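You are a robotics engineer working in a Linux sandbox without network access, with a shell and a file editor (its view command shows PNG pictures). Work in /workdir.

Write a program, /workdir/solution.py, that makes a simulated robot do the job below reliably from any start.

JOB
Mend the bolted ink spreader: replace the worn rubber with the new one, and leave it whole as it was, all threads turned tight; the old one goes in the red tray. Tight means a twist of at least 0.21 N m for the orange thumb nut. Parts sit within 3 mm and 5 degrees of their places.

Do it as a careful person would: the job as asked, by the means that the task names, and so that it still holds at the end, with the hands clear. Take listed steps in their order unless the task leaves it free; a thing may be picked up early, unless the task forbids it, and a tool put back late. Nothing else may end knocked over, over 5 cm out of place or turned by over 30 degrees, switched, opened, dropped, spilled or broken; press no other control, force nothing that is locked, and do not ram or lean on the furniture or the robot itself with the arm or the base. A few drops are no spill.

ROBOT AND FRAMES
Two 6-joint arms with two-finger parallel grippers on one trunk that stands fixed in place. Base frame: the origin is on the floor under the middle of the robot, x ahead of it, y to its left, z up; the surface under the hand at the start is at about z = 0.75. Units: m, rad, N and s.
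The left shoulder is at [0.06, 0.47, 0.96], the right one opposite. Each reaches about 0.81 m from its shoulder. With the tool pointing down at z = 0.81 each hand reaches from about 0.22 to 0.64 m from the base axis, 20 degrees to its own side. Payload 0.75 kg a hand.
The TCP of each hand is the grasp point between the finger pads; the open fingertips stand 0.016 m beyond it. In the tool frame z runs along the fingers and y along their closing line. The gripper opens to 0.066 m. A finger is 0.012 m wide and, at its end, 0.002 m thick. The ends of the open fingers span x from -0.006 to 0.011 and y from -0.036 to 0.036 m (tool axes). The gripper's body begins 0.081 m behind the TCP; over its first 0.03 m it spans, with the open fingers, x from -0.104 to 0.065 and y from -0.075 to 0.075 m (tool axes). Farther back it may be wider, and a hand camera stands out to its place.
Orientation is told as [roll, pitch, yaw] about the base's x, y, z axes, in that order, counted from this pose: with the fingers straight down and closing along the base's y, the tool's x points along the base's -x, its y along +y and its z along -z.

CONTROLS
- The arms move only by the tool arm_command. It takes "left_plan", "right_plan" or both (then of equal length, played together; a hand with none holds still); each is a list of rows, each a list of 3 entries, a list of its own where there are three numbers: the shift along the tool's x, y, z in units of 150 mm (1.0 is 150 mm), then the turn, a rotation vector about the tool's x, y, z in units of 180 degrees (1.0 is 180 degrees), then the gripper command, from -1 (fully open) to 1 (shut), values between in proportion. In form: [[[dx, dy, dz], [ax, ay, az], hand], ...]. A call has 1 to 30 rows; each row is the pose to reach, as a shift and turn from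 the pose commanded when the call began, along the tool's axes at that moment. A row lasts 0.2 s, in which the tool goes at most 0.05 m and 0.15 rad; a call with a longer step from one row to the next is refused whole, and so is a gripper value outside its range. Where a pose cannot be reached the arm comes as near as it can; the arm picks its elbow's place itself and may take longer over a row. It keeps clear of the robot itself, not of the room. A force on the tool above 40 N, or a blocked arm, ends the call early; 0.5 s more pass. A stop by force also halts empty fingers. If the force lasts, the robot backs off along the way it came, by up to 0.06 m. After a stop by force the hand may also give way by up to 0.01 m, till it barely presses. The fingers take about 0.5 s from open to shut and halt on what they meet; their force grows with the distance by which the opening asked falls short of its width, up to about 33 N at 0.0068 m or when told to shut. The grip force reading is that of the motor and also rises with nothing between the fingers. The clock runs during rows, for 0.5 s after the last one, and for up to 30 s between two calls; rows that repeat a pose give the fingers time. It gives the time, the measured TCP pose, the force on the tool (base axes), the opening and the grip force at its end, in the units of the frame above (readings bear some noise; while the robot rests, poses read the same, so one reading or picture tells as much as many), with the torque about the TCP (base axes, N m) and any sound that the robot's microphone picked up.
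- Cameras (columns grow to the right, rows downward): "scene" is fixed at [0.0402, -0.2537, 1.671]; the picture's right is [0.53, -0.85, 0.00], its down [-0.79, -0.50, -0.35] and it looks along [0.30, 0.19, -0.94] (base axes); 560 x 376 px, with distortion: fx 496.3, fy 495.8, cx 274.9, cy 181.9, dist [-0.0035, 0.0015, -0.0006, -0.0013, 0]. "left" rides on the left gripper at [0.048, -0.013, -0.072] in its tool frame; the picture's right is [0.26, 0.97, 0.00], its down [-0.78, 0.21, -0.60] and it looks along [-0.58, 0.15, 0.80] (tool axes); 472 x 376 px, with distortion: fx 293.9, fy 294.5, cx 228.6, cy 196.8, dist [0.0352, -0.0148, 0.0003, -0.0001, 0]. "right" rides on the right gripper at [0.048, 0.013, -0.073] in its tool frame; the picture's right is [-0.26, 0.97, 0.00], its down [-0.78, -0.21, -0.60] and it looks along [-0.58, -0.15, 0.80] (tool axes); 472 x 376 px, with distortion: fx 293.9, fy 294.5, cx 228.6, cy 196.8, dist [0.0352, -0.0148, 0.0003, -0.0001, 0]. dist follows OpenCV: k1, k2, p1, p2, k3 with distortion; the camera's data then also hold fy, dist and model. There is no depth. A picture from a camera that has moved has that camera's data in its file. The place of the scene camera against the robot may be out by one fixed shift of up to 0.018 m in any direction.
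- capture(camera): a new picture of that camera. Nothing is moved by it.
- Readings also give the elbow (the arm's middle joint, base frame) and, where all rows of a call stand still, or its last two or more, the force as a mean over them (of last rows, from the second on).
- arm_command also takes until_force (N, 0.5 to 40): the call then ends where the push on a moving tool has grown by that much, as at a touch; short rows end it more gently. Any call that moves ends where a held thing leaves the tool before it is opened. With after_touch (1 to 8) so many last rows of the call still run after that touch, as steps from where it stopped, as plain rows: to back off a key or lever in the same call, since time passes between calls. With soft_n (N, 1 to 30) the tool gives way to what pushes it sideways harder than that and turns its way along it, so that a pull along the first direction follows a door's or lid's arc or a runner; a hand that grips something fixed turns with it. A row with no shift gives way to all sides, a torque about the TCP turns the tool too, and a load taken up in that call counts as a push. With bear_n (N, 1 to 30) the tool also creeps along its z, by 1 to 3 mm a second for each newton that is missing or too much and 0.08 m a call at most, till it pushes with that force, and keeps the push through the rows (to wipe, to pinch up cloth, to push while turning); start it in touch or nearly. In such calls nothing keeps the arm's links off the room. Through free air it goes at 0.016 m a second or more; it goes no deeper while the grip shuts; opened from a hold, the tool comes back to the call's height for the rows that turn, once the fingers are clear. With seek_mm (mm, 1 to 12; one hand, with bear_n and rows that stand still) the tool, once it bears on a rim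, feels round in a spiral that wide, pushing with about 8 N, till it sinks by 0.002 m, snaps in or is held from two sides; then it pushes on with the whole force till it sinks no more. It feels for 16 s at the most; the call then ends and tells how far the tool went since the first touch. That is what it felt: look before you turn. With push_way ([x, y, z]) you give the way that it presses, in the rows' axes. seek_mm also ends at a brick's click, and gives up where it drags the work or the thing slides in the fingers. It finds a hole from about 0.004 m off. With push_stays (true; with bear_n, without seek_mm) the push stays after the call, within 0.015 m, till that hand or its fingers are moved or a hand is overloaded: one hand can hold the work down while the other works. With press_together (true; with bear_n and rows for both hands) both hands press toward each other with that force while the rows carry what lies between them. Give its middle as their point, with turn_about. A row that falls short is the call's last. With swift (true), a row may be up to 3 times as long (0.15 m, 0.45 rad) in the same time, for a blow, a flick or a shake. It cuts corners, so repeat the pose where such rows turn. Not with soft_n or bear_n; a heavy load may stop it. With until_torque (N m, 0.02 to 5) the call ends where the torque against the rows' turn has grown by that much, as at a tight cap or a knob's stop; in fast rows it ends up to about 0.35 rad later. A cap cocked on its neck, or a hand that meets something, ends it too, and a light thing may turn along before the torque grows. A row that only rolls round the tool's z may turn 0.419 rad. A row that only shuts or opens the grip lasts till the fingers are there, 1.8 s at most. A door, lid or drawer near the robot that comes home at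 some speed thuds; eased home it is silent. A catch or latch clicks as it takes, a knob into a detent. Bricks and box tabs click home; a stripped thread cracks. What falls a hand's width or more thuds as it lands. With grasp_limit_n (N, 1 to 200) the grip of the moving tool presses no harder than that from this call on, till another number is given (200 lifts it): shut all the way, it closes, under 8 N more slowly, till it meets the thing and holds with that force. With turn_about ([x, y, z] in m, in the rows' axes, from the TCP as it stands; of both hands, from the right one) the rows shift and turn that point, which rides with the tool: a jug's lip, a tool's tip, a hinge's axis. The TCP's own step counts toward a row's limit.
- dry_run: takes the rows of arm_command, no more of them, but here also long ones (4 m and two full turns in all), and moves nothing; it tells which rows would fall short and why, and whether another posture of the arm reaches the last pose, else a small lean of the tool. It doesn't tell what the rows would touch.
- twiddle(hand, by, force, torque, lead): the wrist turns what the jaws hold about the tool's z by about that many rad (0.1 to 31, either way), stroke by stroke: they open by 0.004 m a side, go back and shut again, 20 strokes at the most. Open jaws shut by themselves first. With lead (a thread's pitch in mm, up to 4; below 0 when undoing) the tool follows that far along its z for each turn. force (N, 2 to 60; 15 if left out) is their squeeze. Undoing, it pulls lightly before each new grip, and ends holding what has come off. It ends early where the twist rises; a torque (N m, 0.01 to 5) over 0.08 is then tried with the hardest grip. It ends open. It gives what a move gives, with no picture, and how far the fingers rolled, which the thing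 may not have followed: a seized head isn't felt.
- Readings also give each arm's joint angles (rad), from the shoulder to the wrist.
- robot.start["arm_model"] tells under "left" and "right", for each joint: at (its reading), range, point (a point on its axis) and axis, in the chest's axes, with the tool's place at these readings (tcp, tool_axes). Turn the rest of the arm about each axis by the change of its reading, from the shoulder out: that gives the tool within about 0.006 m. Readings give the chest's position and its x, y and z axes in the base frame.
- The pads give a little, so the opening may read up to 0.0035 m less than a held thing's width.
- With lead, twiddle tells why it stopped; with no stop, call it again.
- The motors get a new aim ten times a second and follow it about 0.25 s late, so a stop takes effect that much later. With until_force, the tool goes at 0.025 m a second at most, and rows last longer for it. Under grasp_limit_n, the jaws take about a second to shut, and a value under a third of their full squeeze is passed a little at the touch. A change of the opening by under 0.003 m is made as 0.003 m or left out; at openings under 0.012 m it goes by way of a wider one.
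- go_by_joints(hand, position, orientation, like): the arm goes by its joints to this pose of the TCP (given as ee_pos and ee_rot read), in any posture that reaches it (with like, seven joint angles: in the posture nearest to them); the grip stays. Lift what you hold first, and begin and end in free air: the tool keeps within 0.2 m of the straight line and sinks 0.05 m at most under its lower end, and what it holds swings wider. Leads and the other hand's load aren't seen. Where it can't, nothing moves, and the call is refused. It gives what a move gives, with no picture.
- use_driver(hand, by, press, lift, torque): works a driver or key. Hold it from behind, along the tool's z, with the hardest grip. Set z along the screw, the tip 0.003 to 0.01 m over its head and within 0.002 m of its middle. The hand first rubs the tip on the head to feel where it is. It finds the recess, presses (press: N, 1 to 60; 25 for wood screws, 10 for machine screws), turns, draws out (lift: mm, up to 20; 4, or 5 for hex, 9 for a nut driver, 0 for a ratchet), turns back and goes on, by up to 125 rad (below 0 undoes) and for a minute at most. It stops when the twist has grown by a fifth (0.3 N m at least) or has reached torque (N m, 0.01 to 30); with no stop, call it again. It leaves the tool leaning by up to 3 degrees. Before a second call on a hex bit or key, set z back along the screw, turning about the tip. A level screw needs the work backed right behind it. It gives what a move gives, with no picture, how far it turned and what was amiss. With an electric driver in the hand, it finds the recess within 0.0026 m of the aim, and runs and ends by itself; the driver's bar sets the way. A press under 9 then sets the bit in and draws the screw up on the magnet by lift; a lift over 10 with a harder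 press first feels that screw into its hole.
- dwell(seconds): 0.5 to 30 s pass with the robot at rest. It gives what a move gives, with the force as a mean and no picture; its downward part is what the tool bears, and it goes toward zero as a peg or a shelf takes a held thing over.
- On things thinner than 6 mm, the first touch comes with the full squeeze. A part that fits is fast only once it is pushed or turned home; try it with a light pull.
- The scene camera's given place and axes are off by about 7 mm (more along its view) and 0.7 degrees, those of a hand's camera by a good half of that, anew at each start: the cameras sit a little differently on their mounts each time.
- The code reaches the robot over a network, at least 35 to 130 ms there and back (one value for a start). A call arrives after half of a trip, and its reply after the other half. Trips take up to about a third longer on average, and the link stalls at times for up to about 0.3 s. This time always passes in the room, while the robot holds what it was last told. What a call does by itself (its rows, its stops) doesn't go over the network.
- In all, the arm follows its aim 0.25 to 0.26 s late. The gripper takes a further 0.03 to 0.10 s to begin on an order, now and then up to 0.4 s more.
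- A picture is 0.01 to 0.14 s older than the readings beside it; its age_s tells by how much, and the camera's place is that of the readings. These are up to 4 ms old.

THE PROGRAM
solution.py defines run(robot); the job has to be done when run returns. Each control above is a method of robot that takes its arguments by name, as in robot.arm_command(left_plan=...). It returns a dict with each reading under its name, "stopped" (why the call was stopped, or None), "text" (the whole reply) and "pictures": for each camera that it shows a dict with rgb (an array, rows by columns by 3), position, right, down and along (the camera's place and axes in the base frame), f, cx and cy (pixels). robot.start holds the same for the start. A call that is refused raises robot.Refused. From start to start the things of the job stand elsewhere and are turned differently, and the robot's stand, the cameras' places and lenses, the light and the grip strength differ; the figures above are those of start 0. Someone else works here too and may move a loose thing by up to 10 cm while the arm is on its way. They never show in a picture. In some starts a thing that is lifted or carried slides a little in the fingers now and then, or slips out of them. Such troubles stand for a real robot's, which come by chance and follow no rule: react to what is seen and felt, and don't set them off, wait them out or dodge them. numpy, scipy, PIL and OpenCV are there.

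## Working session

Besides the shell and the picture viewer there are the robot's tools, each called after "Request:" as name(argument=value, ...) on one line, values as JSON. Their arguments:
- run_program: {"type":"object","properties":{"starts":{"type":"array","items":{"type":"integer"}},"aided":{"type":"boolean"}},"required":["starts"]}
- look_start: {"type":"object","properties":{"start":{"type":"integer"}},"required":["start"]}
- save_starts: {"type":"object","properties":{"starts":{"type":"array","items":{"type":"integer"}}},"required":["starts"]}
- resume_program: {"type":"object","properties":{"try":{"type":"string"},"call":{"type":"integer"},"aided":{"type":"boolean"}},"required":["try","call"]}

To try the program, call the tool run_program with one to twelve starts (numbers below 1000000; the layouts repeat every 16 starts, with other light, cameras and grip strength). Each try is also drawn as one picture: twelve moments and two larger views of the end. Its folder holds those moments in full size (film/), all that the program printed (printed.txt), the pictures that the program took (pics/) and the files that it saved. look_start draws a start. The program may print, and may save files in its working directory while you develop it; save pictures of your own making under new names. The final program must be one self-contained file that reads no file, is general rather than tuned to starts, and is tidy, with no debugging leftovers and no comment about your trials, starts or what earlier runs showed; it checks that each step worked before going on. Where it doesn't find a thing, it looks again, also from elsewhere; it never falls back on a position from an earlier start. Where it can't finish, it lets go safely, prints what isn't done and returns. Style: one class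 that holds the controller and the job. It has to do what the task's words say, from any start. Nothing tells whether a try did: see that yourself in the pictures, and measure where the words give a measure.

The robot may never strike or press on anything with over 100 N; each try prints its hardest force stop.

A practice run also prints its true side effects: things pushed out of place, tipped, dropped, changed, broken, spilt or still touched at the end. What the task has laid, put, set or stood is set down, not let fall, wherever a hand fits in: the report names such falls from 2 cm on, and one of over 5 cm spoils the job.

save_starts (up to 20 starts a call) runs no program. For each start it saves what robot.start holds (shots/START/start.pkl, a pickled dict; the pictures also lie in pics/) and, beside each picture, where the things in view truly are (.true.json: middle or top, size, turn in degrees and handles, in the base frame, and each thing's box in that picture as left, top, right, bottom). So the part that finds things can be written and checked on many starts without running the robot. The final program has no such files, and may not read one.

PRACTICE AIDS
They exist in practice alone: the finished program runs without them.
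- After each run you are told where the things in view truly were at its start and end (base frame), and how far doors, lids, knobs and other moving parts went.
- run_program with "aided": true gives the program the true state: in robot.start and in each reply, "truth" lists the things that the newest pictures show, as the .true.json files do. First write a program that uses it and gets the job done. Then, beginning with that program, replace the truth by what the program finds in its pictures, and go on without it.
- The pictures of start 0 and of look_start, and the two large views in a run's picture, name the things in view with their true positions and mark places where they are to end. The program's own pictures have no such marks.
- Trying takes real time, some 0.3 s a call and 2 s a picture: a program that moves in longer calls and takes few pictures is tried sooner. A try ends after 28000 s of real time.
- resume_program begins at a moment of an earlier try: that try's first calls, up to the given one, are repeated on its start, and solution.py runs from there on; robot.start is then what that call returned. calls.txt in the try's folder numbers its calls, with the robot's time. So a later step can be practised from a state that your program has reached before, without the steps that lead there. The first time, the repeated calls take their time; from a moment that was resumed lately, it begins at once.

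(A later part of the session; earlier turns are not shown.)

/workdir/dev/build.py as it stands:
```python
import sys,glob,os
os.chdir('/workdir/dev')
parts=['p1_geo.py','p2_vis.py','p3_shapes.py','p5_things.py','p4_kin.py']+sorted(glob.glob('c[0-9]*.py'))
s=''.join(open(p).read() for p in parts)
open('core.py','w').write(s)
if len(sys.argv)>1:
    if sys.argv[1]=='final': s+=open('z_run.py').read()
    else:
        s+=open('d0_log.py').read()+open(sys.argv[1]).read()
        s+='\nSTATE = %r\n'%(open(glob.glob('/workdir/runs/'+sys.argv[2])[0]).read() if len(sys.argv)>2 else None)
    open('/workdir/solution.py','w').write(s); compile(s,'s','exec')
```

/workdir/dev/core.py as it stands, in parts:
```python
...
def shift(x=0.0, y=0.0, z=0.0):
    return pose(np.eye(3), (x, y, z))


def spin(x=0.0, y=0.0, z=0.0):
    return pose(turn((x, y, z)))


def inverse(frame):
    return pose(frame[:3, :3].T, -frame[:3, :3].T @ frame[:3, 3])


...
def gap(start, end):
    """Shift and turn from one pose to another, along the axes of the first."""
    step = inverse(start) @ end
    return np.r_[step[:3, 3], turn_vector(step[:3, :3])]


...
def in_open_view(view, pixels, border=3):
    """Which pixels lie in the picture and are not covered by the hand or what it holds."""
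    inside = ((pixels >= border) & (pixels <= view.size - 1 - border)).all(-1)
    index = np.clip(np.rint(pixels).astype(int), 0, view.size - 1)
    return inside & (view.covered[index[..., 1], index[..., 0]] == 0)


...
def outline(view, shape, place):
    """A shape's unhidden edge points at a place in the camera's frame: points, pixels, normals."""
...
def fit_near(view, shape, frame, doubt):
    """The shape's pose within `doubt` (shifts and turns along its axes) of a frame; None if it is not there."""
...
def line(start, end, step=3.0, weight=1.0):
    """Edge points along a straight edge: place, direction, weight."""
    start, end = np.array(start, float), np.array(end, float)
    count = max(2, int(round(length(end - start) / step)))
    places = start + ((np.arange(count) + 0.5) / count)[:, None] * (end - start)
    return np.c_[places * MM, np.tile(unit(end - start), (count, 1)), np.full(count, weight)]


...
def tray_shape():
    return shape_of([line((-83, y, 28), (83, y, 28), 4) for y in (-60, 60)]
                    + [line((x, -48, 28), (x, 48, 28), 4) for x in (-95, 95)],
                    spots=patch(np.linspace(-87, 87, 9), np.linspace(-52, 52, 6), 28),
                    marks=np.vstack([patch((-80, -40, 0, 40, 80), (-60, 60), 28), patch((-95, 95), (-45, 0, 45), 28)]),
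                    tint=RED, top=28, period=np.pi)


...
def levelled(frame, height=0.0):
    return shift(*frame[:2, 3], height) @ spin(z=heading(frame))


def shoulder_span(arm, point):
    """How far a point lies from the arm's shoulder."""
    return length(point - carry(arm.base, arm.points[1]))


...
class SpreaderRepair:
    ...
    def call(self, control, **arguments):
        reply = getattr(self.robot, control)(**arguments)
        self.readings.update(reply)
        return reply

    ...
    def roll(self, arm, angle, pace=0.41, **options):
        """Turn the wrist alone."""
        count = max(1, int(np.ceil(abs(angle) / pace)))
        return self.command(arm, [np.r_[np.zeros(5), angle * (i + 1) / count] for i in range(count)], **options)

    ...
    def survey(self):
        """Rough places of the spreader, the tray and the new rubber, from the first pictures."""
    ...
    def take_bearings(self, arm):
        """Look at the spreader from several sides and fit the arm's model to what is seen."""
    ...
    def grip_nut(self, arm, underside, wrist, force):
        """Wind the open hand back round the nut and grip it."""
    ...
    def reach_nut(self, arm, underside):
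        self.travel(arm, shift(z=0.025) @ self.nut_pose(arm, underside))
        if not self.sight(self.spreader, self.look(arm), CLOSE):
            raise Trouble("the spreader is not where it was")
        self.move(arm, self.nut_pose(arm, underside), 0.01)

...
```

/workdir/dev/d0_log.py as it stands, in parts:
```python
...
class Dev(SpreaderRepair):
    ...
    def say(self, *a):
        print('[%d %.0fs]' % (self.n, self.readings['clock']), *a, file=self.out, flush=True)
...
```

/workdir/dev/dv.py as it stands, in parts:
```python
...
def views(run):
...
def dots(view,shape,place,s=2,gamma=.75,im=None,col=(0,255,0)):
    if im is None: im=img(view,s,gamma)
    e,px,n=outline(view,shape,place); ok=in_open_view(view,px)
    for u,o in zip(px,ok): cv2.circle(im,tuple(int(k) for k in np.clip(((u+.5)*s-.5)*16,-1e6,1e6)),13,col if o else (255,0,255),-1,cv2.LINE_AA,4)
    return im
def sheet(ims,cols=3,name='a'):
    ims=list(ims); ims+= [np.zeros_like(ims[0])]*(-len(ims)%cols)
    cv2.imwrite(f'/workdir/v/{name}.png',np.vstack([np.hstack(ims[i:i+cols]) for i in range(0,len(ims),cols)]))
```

View /workdir/runs/014_start2/film.png

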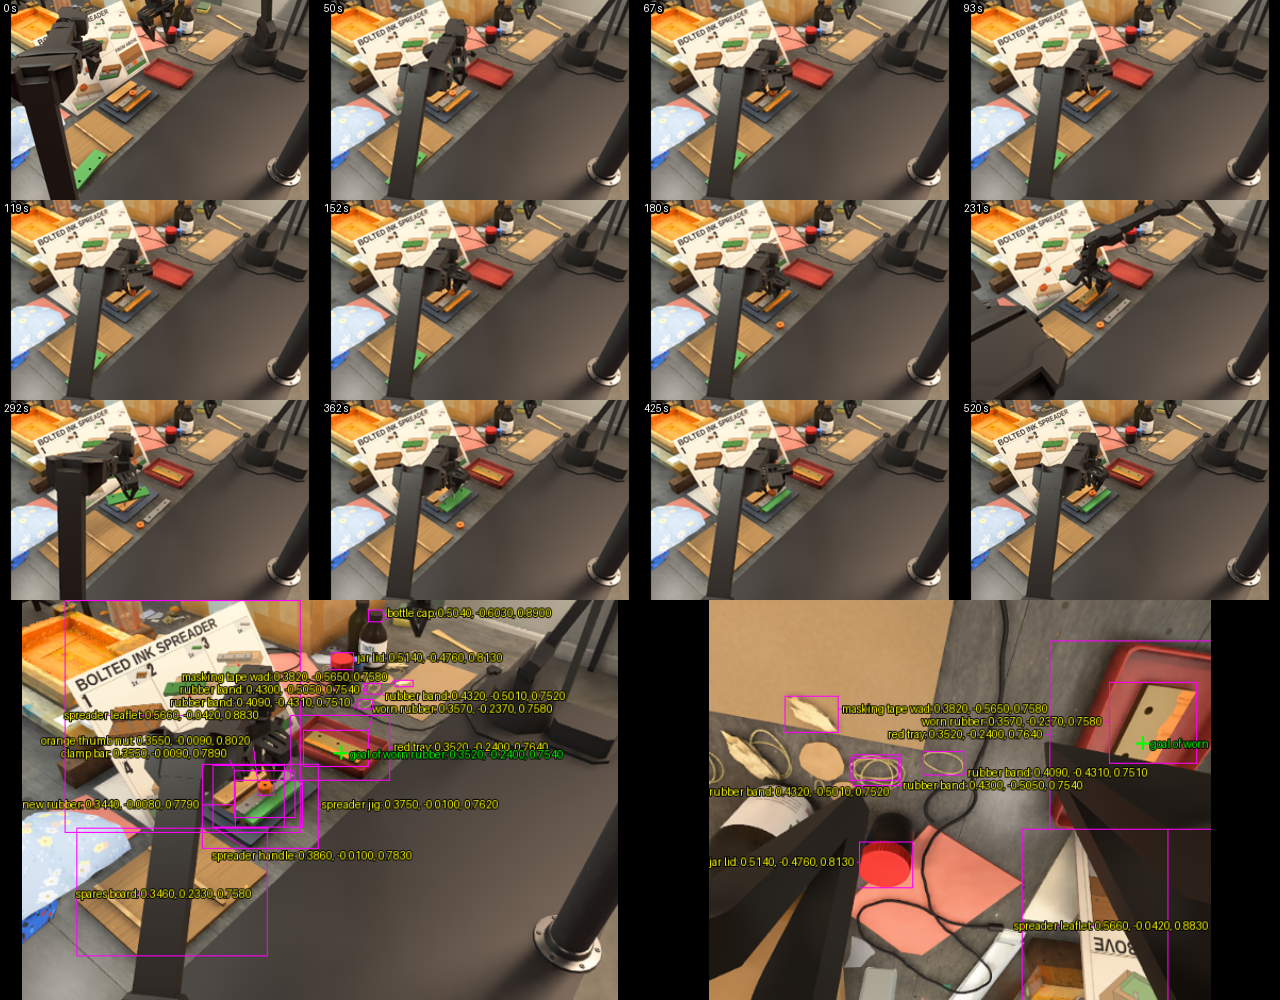

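```bash
cd /workdir/dev
cat > e14.py <<'EOF'
def experiment(x):
    x.survey()
    origin = inverse(levelled(x.spreader.frame)); x.spreader.frame = origin @ x.spreader.frame
    for arm in x.arms.values(): arm.base = origin @ arm.base
    arm, far = sorted(x.arms.values(), key=lambda arm: shoulder_span(arm, np.zeros(3)))
    x.take_bearings(arm)
    x.reach_nut(arm, 0.044)
    def yaw():
        r = x.call('capture', camera=arm.side); T = {t['name']: t for t in r['truth']}
        x.say('   true yaw', [T.get(n, {}).get('yaw') for n in ('orange thumb nut', 'spreader handle', 'spreader jig')])
    x.grip_nut(arm, 0.044, 0.0, 200); yaw()
    for i in range(8): x.roll(arm, -0.04)
    yaw(); x.roll(arm, -1.2); yaw()
    for i in range(46):
        x.roll(arm, 0.12 if i < 8 else 0.05)
        if i % 4 == 3: yaw()
        if 'crack' in x.readings['text']: print(x.readings['text'][-300:])
    print([k for k in x.readings if not k.startswith(('left', 'right'))])
EOF
python3 build.py e14.py
```

```text
(no output)
```

Request:
run_program(starts=[2,6], aided=true)

```text
start 2: the program ran to its end; ended at 94 s after 85 calls; force stops 0; side effects: sq nut is still touched; picture: runs/015_start2/film.png
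truly, at the start (base frame, m): new rubber middle [0.263, 0.303, 0.77], turned 101.0 degrees; clamp bar middle [0.355, -0.01, 0.789], turned -90.0 degrees; orange thumb nut middle [0.355, -0.01, 0.802], turned -90.0 degrees; worn rubber middle [0.344, -0.01, 0.779], turned -90.0 degrees; red tray top [0.352, -0.236, 0.754], turned -86.0 degrees; spares board middle [0.346, 0.233, 0.758], turned -91.0 degrees; red tray middle [0.352, -0.236, 0.764], turned -86.0 degrees; spreader handle middle [0.386, -0.01, 0.783], turned -90.0 degrees; spreader jig middle [0.375, -0.01, 0.762], turned -90.0 degrees; spreader leaflet middle [0.566, -0.042, 0.883], turned -91.0 degrees; foam offcut middle [0.585, 0.244, 0.752], its own corners [[0.508, 0.325, 0.752], [0.495, 0.182, 0.752], [0.659, 0.187, 0.752], [0.676, 0.284, 0.752]], 100% lying open; flowered cloth middle [0.593, 0.312, 0.753], its own corners [[0.485, 0.425, 0.753], [0.475, 0.222, 0.751], [0.689, 0.28, 0.756], [0.665, 0.372, 0.752]], 100% lying open; cloth scrap middle [0.476, 0.408, 0.751], its own corners [[0.449, 0.454, 0.751], [0.454, 0.391, 0.751], [0.493, 0.364, 0.751], [0.513, 0.424, 0.751]], 100% lying open; rubber band middle [0.409, -0.431, 0.751], turned -90.0 degrees; cord offcut middle [0.461, -0.432, 0.752]; jar lid middle [0.514, -0.476, 0.813], turned -90.0 degrees
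truly, at the end (base frame, m): new rubber middle [0.263, 0.303, 0.77], turned 101.0 degrees; clamp bar middle [0.355, -0.01, 0.789], turned -91.0 degrees; orange thumb nut middle [0.355, -0.01, 0.802], turned -148.0 degrees; worn rubber middle [0.344, -0.01, 0.779], turned -91.0 degrees; red tray top [0.352, -0.236, 0.754], turned -86.0 degrees; spreader handle middle [0.386, -0.01, 0.784], turned -91.0 degrees; spreader jig middle [0.375, -0.01, 0.762], turned -90.0 degrees; spreader leaflet middle [0.566, -0.042, 0.883], turned -91.0 degrees; red tray middle [0.352, -0.236, 0.764], turned -86.0 degrees; spares board middle [0.346, 0.233, 0.758], turned -91.0 degrees; rubber band middle [0.409, -0.431, 0.751], turned -90.0 degrees; masking tape wad middle [0.382, -0.565, 0.758], turned -115.0 degrees; rubber band middle [0.43, -0.505, 0.754], turned -90.0 degrees; jar lid middle [0.514, -0.476, 0.813], turned -90.0 degrees; rubber band middle [0.432, -0.501, 0.752], turned -90.0 degrees; rubber band middle [0.439, -0.5, 0.755], turned -90.0 degrees
['stopped', 'text', 'clock', 'chest position', 'chest axes', 'truth', 'pictures', 'arm_model', 'taken']
calls 85 clock 93.9 real 338

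start 6: the program ran to its end; ended at 82 s after 83 calls; force stops 0; side effects: sq nut is still touched; picture: runs/015_start6/film.png
truly, at the start (base frame, m): new rubber middle [0.343, 0.328, 0.771], turned -124.0 degrees; clamp bar middle [0.355, 0.04, 0.789], turned -90.0 degrees; orange thumb nut middle [0.355, 0.04, 0.802], turned -90.0 degrees; worn rubber middle [0.344, 0.04, 0.779], turned -90.0 degrees; red tray top [0.33, -0.185, 0.754], turned -81.0 degrees; red tray middle [0.33, -0.185, 0.764], turned -81.0 degrees; spreader handle middle [0.386, 0.04, 0.783], turned -90.0 degrees; spreader jig middle [0.375, 0.04, 0.762], turned -90.0 degrees; spreader leaflet middle [0.585, 0.01, 0.883], turned -90.0 degrees; spares board middle [0.352, 0.289, 0.758], turned -88.0 degrees; rubber band middle [0.409, -0.381, 0.751], turned -90.0 degrees; cord offcut middle [0.461, -0.382, 0.752]; foam offcut middle [0.585, 0.294, 0.752], its own corners [[0.508, 0.375, 0.752], [0.495, 0.232, 0.752], [0.659, 0.237, 0.752], [0.676, 0.334, 0.752]], 100% lying open; jar lid middle [0.514, -0.426, 0.813], turned -90.0 degrees; flowered cloth middle [0.593, 0.362, 0.753], its own corners [[0.485, 0.475, 0.753], [0.475, 0.272, 0.751], [0.689, 0.33, 0.756], [0.665, 0.422, 0.752]], 100% lying open; cloth scrap middle [0.476, 0.458, 0.751], its own corners [[0.449, 0.504, 0.751], [0.454, 0.441, 0.751], [0.493, 0.414, 0.751], [0.513, 0.474, 0.751]], 100% lying open
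truly, at the end (base frame, m): new rubber middle [0.343, 0.328, 0.771], turned -124.0 degrees; clamp bar middle [0.355, 0.04, 0.789], turned -91.0 degrees; orange thumb nut middle [0.355, 0.04, 0.802], turned -142.0 degrees; worn rubber middle [0.344, 0.04, 0.779], turned -91.0 degrees; red tray top [0.33, -0.185, 0.754], turned -81.0 degrees; spreader handle middle [0.386, 0.04, 0.783], turned -91.0 degrees; spreader jig middle [0.375, 0.04, 0.762], turned -90.0 degrees; spreader leaflet middle [0.585, 0.01, 0.883], turned -90.0 degrees; red tray middle [0.33, -0.185, 0.764], turned -81.0 degrees; bottle cap middle [0.504, -0.553, 0.89], turned -162.0 degrees; spares board middle [0.352, 0.289, 0.758], turned -88.0 degrees; masking tape wad middle [0.382, -0.515, 0.758], turned -115.0 degrees; cardboard sheet middle [0.325, -0.54, 0.752], turned -90.0 degrees; rubber band middle [0.409, -0.381, 0.751], turned -90.0 degrees; rubber band middle [0.43, -0.455, 0.754], turned -90.0 degrees; rubber band middle [0.432, -0.451, 0.752], turned -90.0 degrees
['stopped', 'text', 'clock', 'chest position', 'chest axes', 'truth', 'pictures', 'arm_model', 'taken']
calls 83 clock 82.4 real 334
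```

```bash
cd /workdir && for r in 015_start2 015_start6; do grep -E "roll|yaw|shut" runs/$r/dev.txt | sed -E 's/None l \[[^]]*\]//; s/F \[[^]]*\]//' | cut -c1-110 > /tmp/$r.txt; done; paste /tmp/015_start2.txt /tmp/015_start6.txt | column -t -s$'\t' | cut -c1-190
```

```text
bash: column: command not found
```

```bash
cd /workdir && paste -d'|' <(cut -d']' -f2- /tmp/015_start2.txt | awk '{printf "%-70s\n",$0}') <(cut -d']' -f2- /tmp/015_start6.txt) | cut -c1-160
```

```text
 roll -1.84  q6 0.00  M [ 0.06  0.02 -0.02] w 38.0 0.0                | roll -1.87  q6 0.00  M [ 0.09  0.07 -0.04] w 38.0 0.1
 shut l [ 0.12 -0.83 63.16] q6 0.00  M [ 0.35 -0.09  0.02] w 25.6 32.7| shut l [ 0.34  0.76 61.93] q6 0.00  M [ 0.27  0.02 -0.01] w 26.0 33.1
    true yaw [-90.0, -90.0, -90.0]                                    |    true yaw [-90.0, -90.0, -90.0]
 roll -0.04  q6 -0.01  M [ 0.13 -0.16 -0.14] w 25.6 32.8              | roll -0.04  q6 -0.02  M [-0.12 -0.12 -0.14] w 26.0 33.0
 roll -0.04  q6 -0.06  M [ 0.23 -0.08 -0.11] w 25.6 33.4              | roll -0.04  q6 -0.06  M [-0.18 -0.16 -0.15] w 26.0 33.1
 roll -0.04  q6 -0.10  M [ 0.11 -0.17 -0.12] w 25.6 33.2              | roll -0.04  q6 -0.10  M [ 0.    0.11 -0.08] w 26.0 33.3
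 roll -0.04  q6 -0.14  M [ 0.11 -0.14 -0.07] w 25.6 32.9              | roll -0.04  q6 -0.15  M [-0.01  0.13 -0.06] w 26.0 33.4
 roll -0.04  q6 -0.18  M [ 0.17 -0.09 -0.11] w 25.6 33.1              | roll -0.04  q6 -0.19  M [-0.07  0.06 -0.09] w 26.0 32.9
 roll -0.04  q6 -0.22  M [ 0.17 -0.14 -0.07] w 25.6 33.1              | roll -0.04  q6 -0.23  M [-0.13  0.01 -0.1 ] w 26.0 33.5
 roll -0.04  q6 -0.26  M [ 0.19 -0.15 -0.11] w 25.6 32.7              | roll -0.04  q6 -0.27  M [ 0.08  0.01 -0.14] w 26.0 33.7
 roll -0.04  q6 -0.30  M [ 0.35 -0.12 -0.07] w 25.6 32.9              | roll -0.04  q6 -0.31  M [ 0.08  0.16 -0.1 ] w 26.0 33.3
    true yaw [-72.0, -89.0, -90.0]                                    |    true yaw [-72.0, -89.0, -90.0]
 roll -1.20  q6 -1.51  M [ 0.35  0.17 -0.06] w 25.6 33.2              | roll -1.20  q6 -1.50  M [-0.04  0.01 -0.04] w 26.0 33.4
    true yaw [-3.0, -89.0, -90.0]                                     |    true yaw [-4.0, -89.0, -90.0]
 roll 0.12  q6 -1.41  M [0.07 0.08 0.02] w 25.6 33.2                  | roll 0.12  q6 -1.41  M [0.04 0.1  0.06] w 26.0 32.7
 roll 0.12  q6 -1.29  M [-0.04  0.03  0.02] w 25.6 33.0               | roll 0.12  q6 -1.29  M [-0.05  0.06  0.02] w 26.0 33.4
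 roll 0.12  q6 -1.17  M [-0.01  0.06  0.01] w 25.6 32.7               | roll 0.12  q6 -1.17  M [-0.01  0.02  0.02] w 26.0 33.2
 roll 0.12  q6 -1.05  M [-0.1   0.02  0.05] w 25.6 33.0               | roll 0.12  q6 -1.04  M [0.03 0.04 0.02] w 26.0 32.9
    true yaw [-30.0, -90.0, -90.0]                                    |    true yaw [-30.0, -90.0, -90.0]
 roll 0.12  q6 -0.93  M [-0.07  0.02  0.02] w 25.6 32.9               | roll 0.12  q6 -0.93  M [0.05 0.09 0.04] w 26.0 33.2
 roll 0.12  q6 -0.81  M [-0.13 -0.01  0.01] w 25.6 33.2               | roll 0.12  q6 -0.81  M [0.   0.05 0.05] w 26.0 32.9
 roll 0.12  q6 -0.69  M [-0.13 -0.01  0.04] w 25.6 33.2               | roll 0.12  q6 -0.69  M [0.01 0.04 0.05] w 26.0 32.8
 roll 0.12  q6 -0.57  M [-0.14  0.03  0.03] w 25.6 32.9               | roll 0.12  q6 -0.57  M [0.07 0.06 0.03] w 26.0 32.7
    true yaw [-57.0, -90.0, -90.0]                                    |    true yaw [-57.0, -90.0, -90.0]
 roll 0.05  q6 -0.51  M [-0.08  0.1   0.02] w 25.6 32.8               | roll 0.05  q6 -0.52  M [-0.13  0.02  0.12] w 26.0 32.9
 roll 0.05  q6 -0.47  M [-0.04  0.11  0.02] w 25.6 32.8               | roll 0.05  q6 -0.47  M [-0.09  0.07  0.04] w 26.0 33.1
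 roll 0.05  q6 -0.42  M [-0.05  0.09  0.07] w 25.6 32.9               | roll 0.05  q6 -0.43  M [-0.16  0.07  0.04] w 26.0 33.9
 roll 0.05  q6 -0.37  M [0.14 0.16 0.04] w 25.6 33.0                  | roll 0.05  q6 -0.38  M [-0.15  0.    0.05] w 26.0 32.6
    true yaw [-68.0, -90.0, -90.0]                                    |    true yaw [-68.0, -90.0, -90.0]
 roll 0.05  q6 -0.32  M [0.21 0.1  0.  ] w 25.6 32.9                  | roll 0.05  q6 -0.32  M [0.02 0.02 0.07] w 26.0 33.8
 roll 0.05  q6 -0.27  M [0.06 0.1  0.08] w 25.6 33.3                  | roll 0.05  q6 -0.28  M [-0.09  0.01  0.1 ] w 26.0 33.3
 roll 0.05  q6 -0.22  M [-0.22  0.    0.08] w 25.6 33.1               | roll 0.05  q6 -0.23  M [-0.11  0.01  0.08] w 26.0 32.8
 roll 0.05  q6 -0.18  M [-0.01  0.1   0.07] w 25.6 32.9               | roll 0.05  q6 -0.18  M [-0.15 -0.02  0.13] w 26.0 33.1
    true yaw [-79.0, -91.0, -90.0]                                    |    true yaw [-80.0, -91.0, -90.0]
 roll 0.05  q6 -0.12  M [-0.04  0.1   0.11] w 25.6 32.6               | roll 0.05  q6 -0.13  M [-0.21 -0.01  0.07] w 26.0 33.3
 roll 0.05  q6 -0.07  M [-0.02  0.13  0.13] w 25.6 33.4               | roll 0.05  q6 -0.08  M [-0.15  0.04  0.16] w 26.0 33.2
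 roll 0.05  q6 -0.03  M [0.   0.08 0.14] w 25.6 32.8                  | roll 0.05  q6 -0.03  M [-0.14 -0.04  0.15] w 26.0 33.0
 roll 0.05  q6 0.02  M [-0.02  0.1   0.11] w 25.6 33.1                | roll 0.05  q6 0.02  M [-0.2   0.    0.14] w 26.0 33.1
    true yaw [-91.0, -91.0, -90.0]                                    |    true yaw [-91.0, -91.0, -90.0]
 roll 0.05  q6 0.07  M [0.02 0.06 0.11] w 25.6 33.2                   | roll 0.05  q6 0.06  M [-0.13  0.03  0.21] w 25.8 33.0
 roll 0.05  q6 0.12  M [0.04 0.03 0.13] w 25.2 32.9                   | roll 0.05  q6 0.11  M [-0.09  0.03  0.22] w 25.8 33.1
 roll 0.05  q6 0.17  M [0.04 0.05 0.16] w 25.0 32.5                   | roll 0.05  q6 0.16  M [0.   0.   0.23] w 25.8 32.9
 roll 0.05  q6 0.22  M [0.04 0.02 0.23] w 25.0 33.3                   | roll 0.05  q6 0.21  M [0.   0.04 0.23] w 25.8 33.1
    true yaw [-98.0, -91.0, -90.0]                                    |    true yaw [-101.0, -91.0, -90.0]
 roll 0.05  q6 0.26  M [0.04 0.05 0.17] w 25.0 33.3                   | roll 0.05  q6 0.27  M [-0.1  -0.06  0.16] w 25.3 33.2
 roll 0.05  q6 0.31  M [-0.08 -0.05  0.22] w 25.0 33.0                | roll 0.05  q6 0.31  M [-0.06 -0.02  0.29] w 25.1 32.8
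 roll 0.05  q6 0.35  M [-0.02 -0.07  0.27] w 25.0 32.8                | roll 0.05  q6 0.36  M [ 0.19 -0.04  0.24] w 25.1 33.6
 roll 0.05  q6 0.40  M [-0.02 -0.06  0.28] w 24.8 32.7                | roll 0.05  q6 0.41  M [-0.08 -0.06  0.25] w 25.1 33.1
    true yaw [-107.0, -91.0, -90.0]                                   |    true yaw [-105.0, -91.0, -90.0]
 roll 0.05  q6 0.45  M [-0.08 -0.08  0.31] w 24.8 33.0                | roll 0.05  q6 0.45  M [-0.14 -0.06  0.27] w 24.8 32.8
 roll 0.05  q6 0.50  M [0.05 0.03 0.35] w 24.8 33.4                   | roll 0.05  q6 0.50  M [-0.12 -0.06  0.31] w 24.8 33.1
 roll 0.05  q6 0.55  M [-0.03 -0.06  0.34] w 24.8 33.0                | roll 0.05  q6 0.55  M [-0.09 -0.02  0.35] w 24.8 33.1
 roll 0.05  q6 0.59  M [-0.06 -0.06  0.38] w 24.8 33.1                | roll 0.05  q6 0.59  M [-0.08 -0.06  0.36] w 24.8 33.3
    true yaw [-117.0, -91.0, -90.0]                                   |    true yaw [-114.0, -91.0, -90.0]
 roll 0.05  q6 0.64  M [-0.04 -0.07  0.44] w 24.8 33.6                | roll 0.05  q6 0.64  M [-0.04 -0.04  0.37] w 24.8 33.0
 roll 0.05  q6 0.68  M [-0.07 -0.09  0.46] w 24.8 33.5                | roll 0.05  q6 0.69  M [-0.07 -0.11  0.41] w 24.8 33.1
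 roll 0.05  q6 0.73  M [-0.09 -0.09  0.52] w 24.8 32.9                | roll 0.05  q6 0.73  M [-0.07 -0.11  0.47] w 24.8 33.0
 roll 0.05  q6 0.78  M [0.08 0.   0.5 ] w 24.8 32.9                   | roll 0.05  q6 0.78  M [-0.08 -0.12  0.51] w 24.8 33.2
    true yaw [-126.0, -91.0, -90.0]                                   |    true yaw [-123.0, -91.0, -90.0]
 roll 0.05  q6 0.82  M [-0.05 -0.09  0.58] w 24.8 33.1                | roll 0.05  q6 0.83  M [ 0.01 -0.1   0.53] w 25.1 33.3
 roll 0.05  q6 0.87  M [-0.07 -0.13  0.57] w 25.0 32.5                | roll 0.05  q6 0.87  M [-0.08 -0.12  0.55] w 25.1 33.0
 roll 0.05  q6 0.98  M [0.17 0.12 0.1 ] w 25.0 33.2                   | roll 0.05  q6 0.92  M [-0.01 -0.12  0.6 ] w 25.1 32.9
 roll 0.05  q6 0.98  M [0.13 0.05 0.45] w 25.0 32.7                   | roll 0.05  q6 0.99  M [0.29 0.32 0.43] w 25.1 32.9
    true yaw [-136.0, -91.0, -90.0]                                   |    true yaw [-132.0, -91.0, -90.0]
 roll 0.05  q6 1.02  M [-0.03 -0.11  0.64] w 25.0 33.0                | roll 0.05  q6 1.02  M [0.11 0.09 0.6 ] w 25.3 33.5
 roll 0.05  q6 1.11  M [0.24 0.34 0.22] w 25.0 32.9                   | roll 0.05  q6 1.11  M [0.05 0.09 0.27] w 25.3 33.4
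 roll 0.05  q6 1.13  M [0.06 0.02 0.46] w 25.0 33.0                   | roll 0.05  q6 1.12  M [-0.07 -0.08  0.56] w 25.3 33.0
 roll 0.05  q6 1.21  M [0.47 0.21 0.21] w 25.2 32.8                   | roll 0.05  q6 1.18  M [0.05 0.12 0.49] w 25.3 33.2
    true yaw [-147.0, -91.0, -90.0]                                   |    true yaw [-141.0, -91.0, -90.0]
 roll 0.05  q6 1.23  M [-0.1  -0.08  0.49] w 25.2 32.7                | roll 0.05  q6 1.23  M [-0.02 -0.07  0.52] w 25.5 33.0
 roll 0.05  q6 1.27  M [-0.05 -0.04  0.6 ] w 25.6 32.7                | roll 0.05  q6 1.27  M [0.14 0.13 0.55] w 25.5 32.7
```

```bash
cd /workdir/dev
cat > t21.py <<'EOF'
from dv import *
V=[]
for run,S0 in (('011_start2',(.355,-.01,.75)),('011_start6',(.355,.04,.75))):
    for n,v in views(run).items():
        T=[t for t in v.truth if t['name']=='red tray' and 'centre' in t]
        if not T or n<16 or n>130: continue
        t=T[0]; F=shift(t['centre'][0]-S0[0],t['centre'][1]-S0[1],0)@spin(z=np.radians(t['yaw']+90))
        e,px,_=outline(v,tray_shape(),inverse(v.camera)@F)
        if in_open_view(v,px).mean()>.45: V.append((run,v,F))
print([(r,v.n) for r,v,F in V])
def sh(hx,hy,z):
    s=tray_shape(); s.edges=np.vstack([line((-hx+14,y,z),(hx-14,y,z),4) for y in (-hy,hy)]+[line((x,-hy+14,z),(x,hy-14,z),4) for x in (-hx,hx)]); return s
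for hx,hy,z in ((95,60,28),(94,59,28),(93,58,28),(92,57,28),(91,56,28),(94,59,26),(95,60,25)):
    out=[]
    for r,v,F in V:
        f=fit_near(v,sh(hx,hy,z),F,np.array([.012,.012,.002,.012,.012,.1]))
        out.append(np.r_[f.match,gap(F,f.frame)[:3]*1000] if f else np.full(4,np.nan))
    out=np.array(out); print(hx,hy,z,np.nanmean(out,0),np.nanstd(out,0),np.isnan(out[:,0]).sum())
sheet([dots(v,tray_shape(),inverse(v.camera)@F) for r,v,F in V[:4]],2)
EOF
python3 t21.py
```

```text
[('011_start2', 97), ('011_start2', 113), ('011_start2', 122), ('011_start6', 100), ('011_start6', 118), ('011_start6', 125)]
95 60 28 [ 0.92 -2.96  0.31 -1.54] [0.04 1.75 0.23 1.17] 3
94 59 28 [ 0.95 -2.09  1.09 -0.12] [0.03 0.75 1.07 1.26] 2
93 58 28 [ 0.95 -2.26  0.87  0.41] [0.03 1.41 0.81 1.33] 2
92 57 28 [ 0.94 -2.55  1.28  1.64] [0.04 1.01 0.54 1.19] 2
91 56 28 [ 0.91 -3.25  1.74  2.89] [0.07 0.99 0.67 1.15] 2
94 59 26 [ 0.93 -1.42  1.29  0.02] [0.05 0.56 1.23 0.88] 2
95 60 25 [ 0.95 -0.9   1.33 -0.39] [0.03 1.03 1.84 0.79] 2
```

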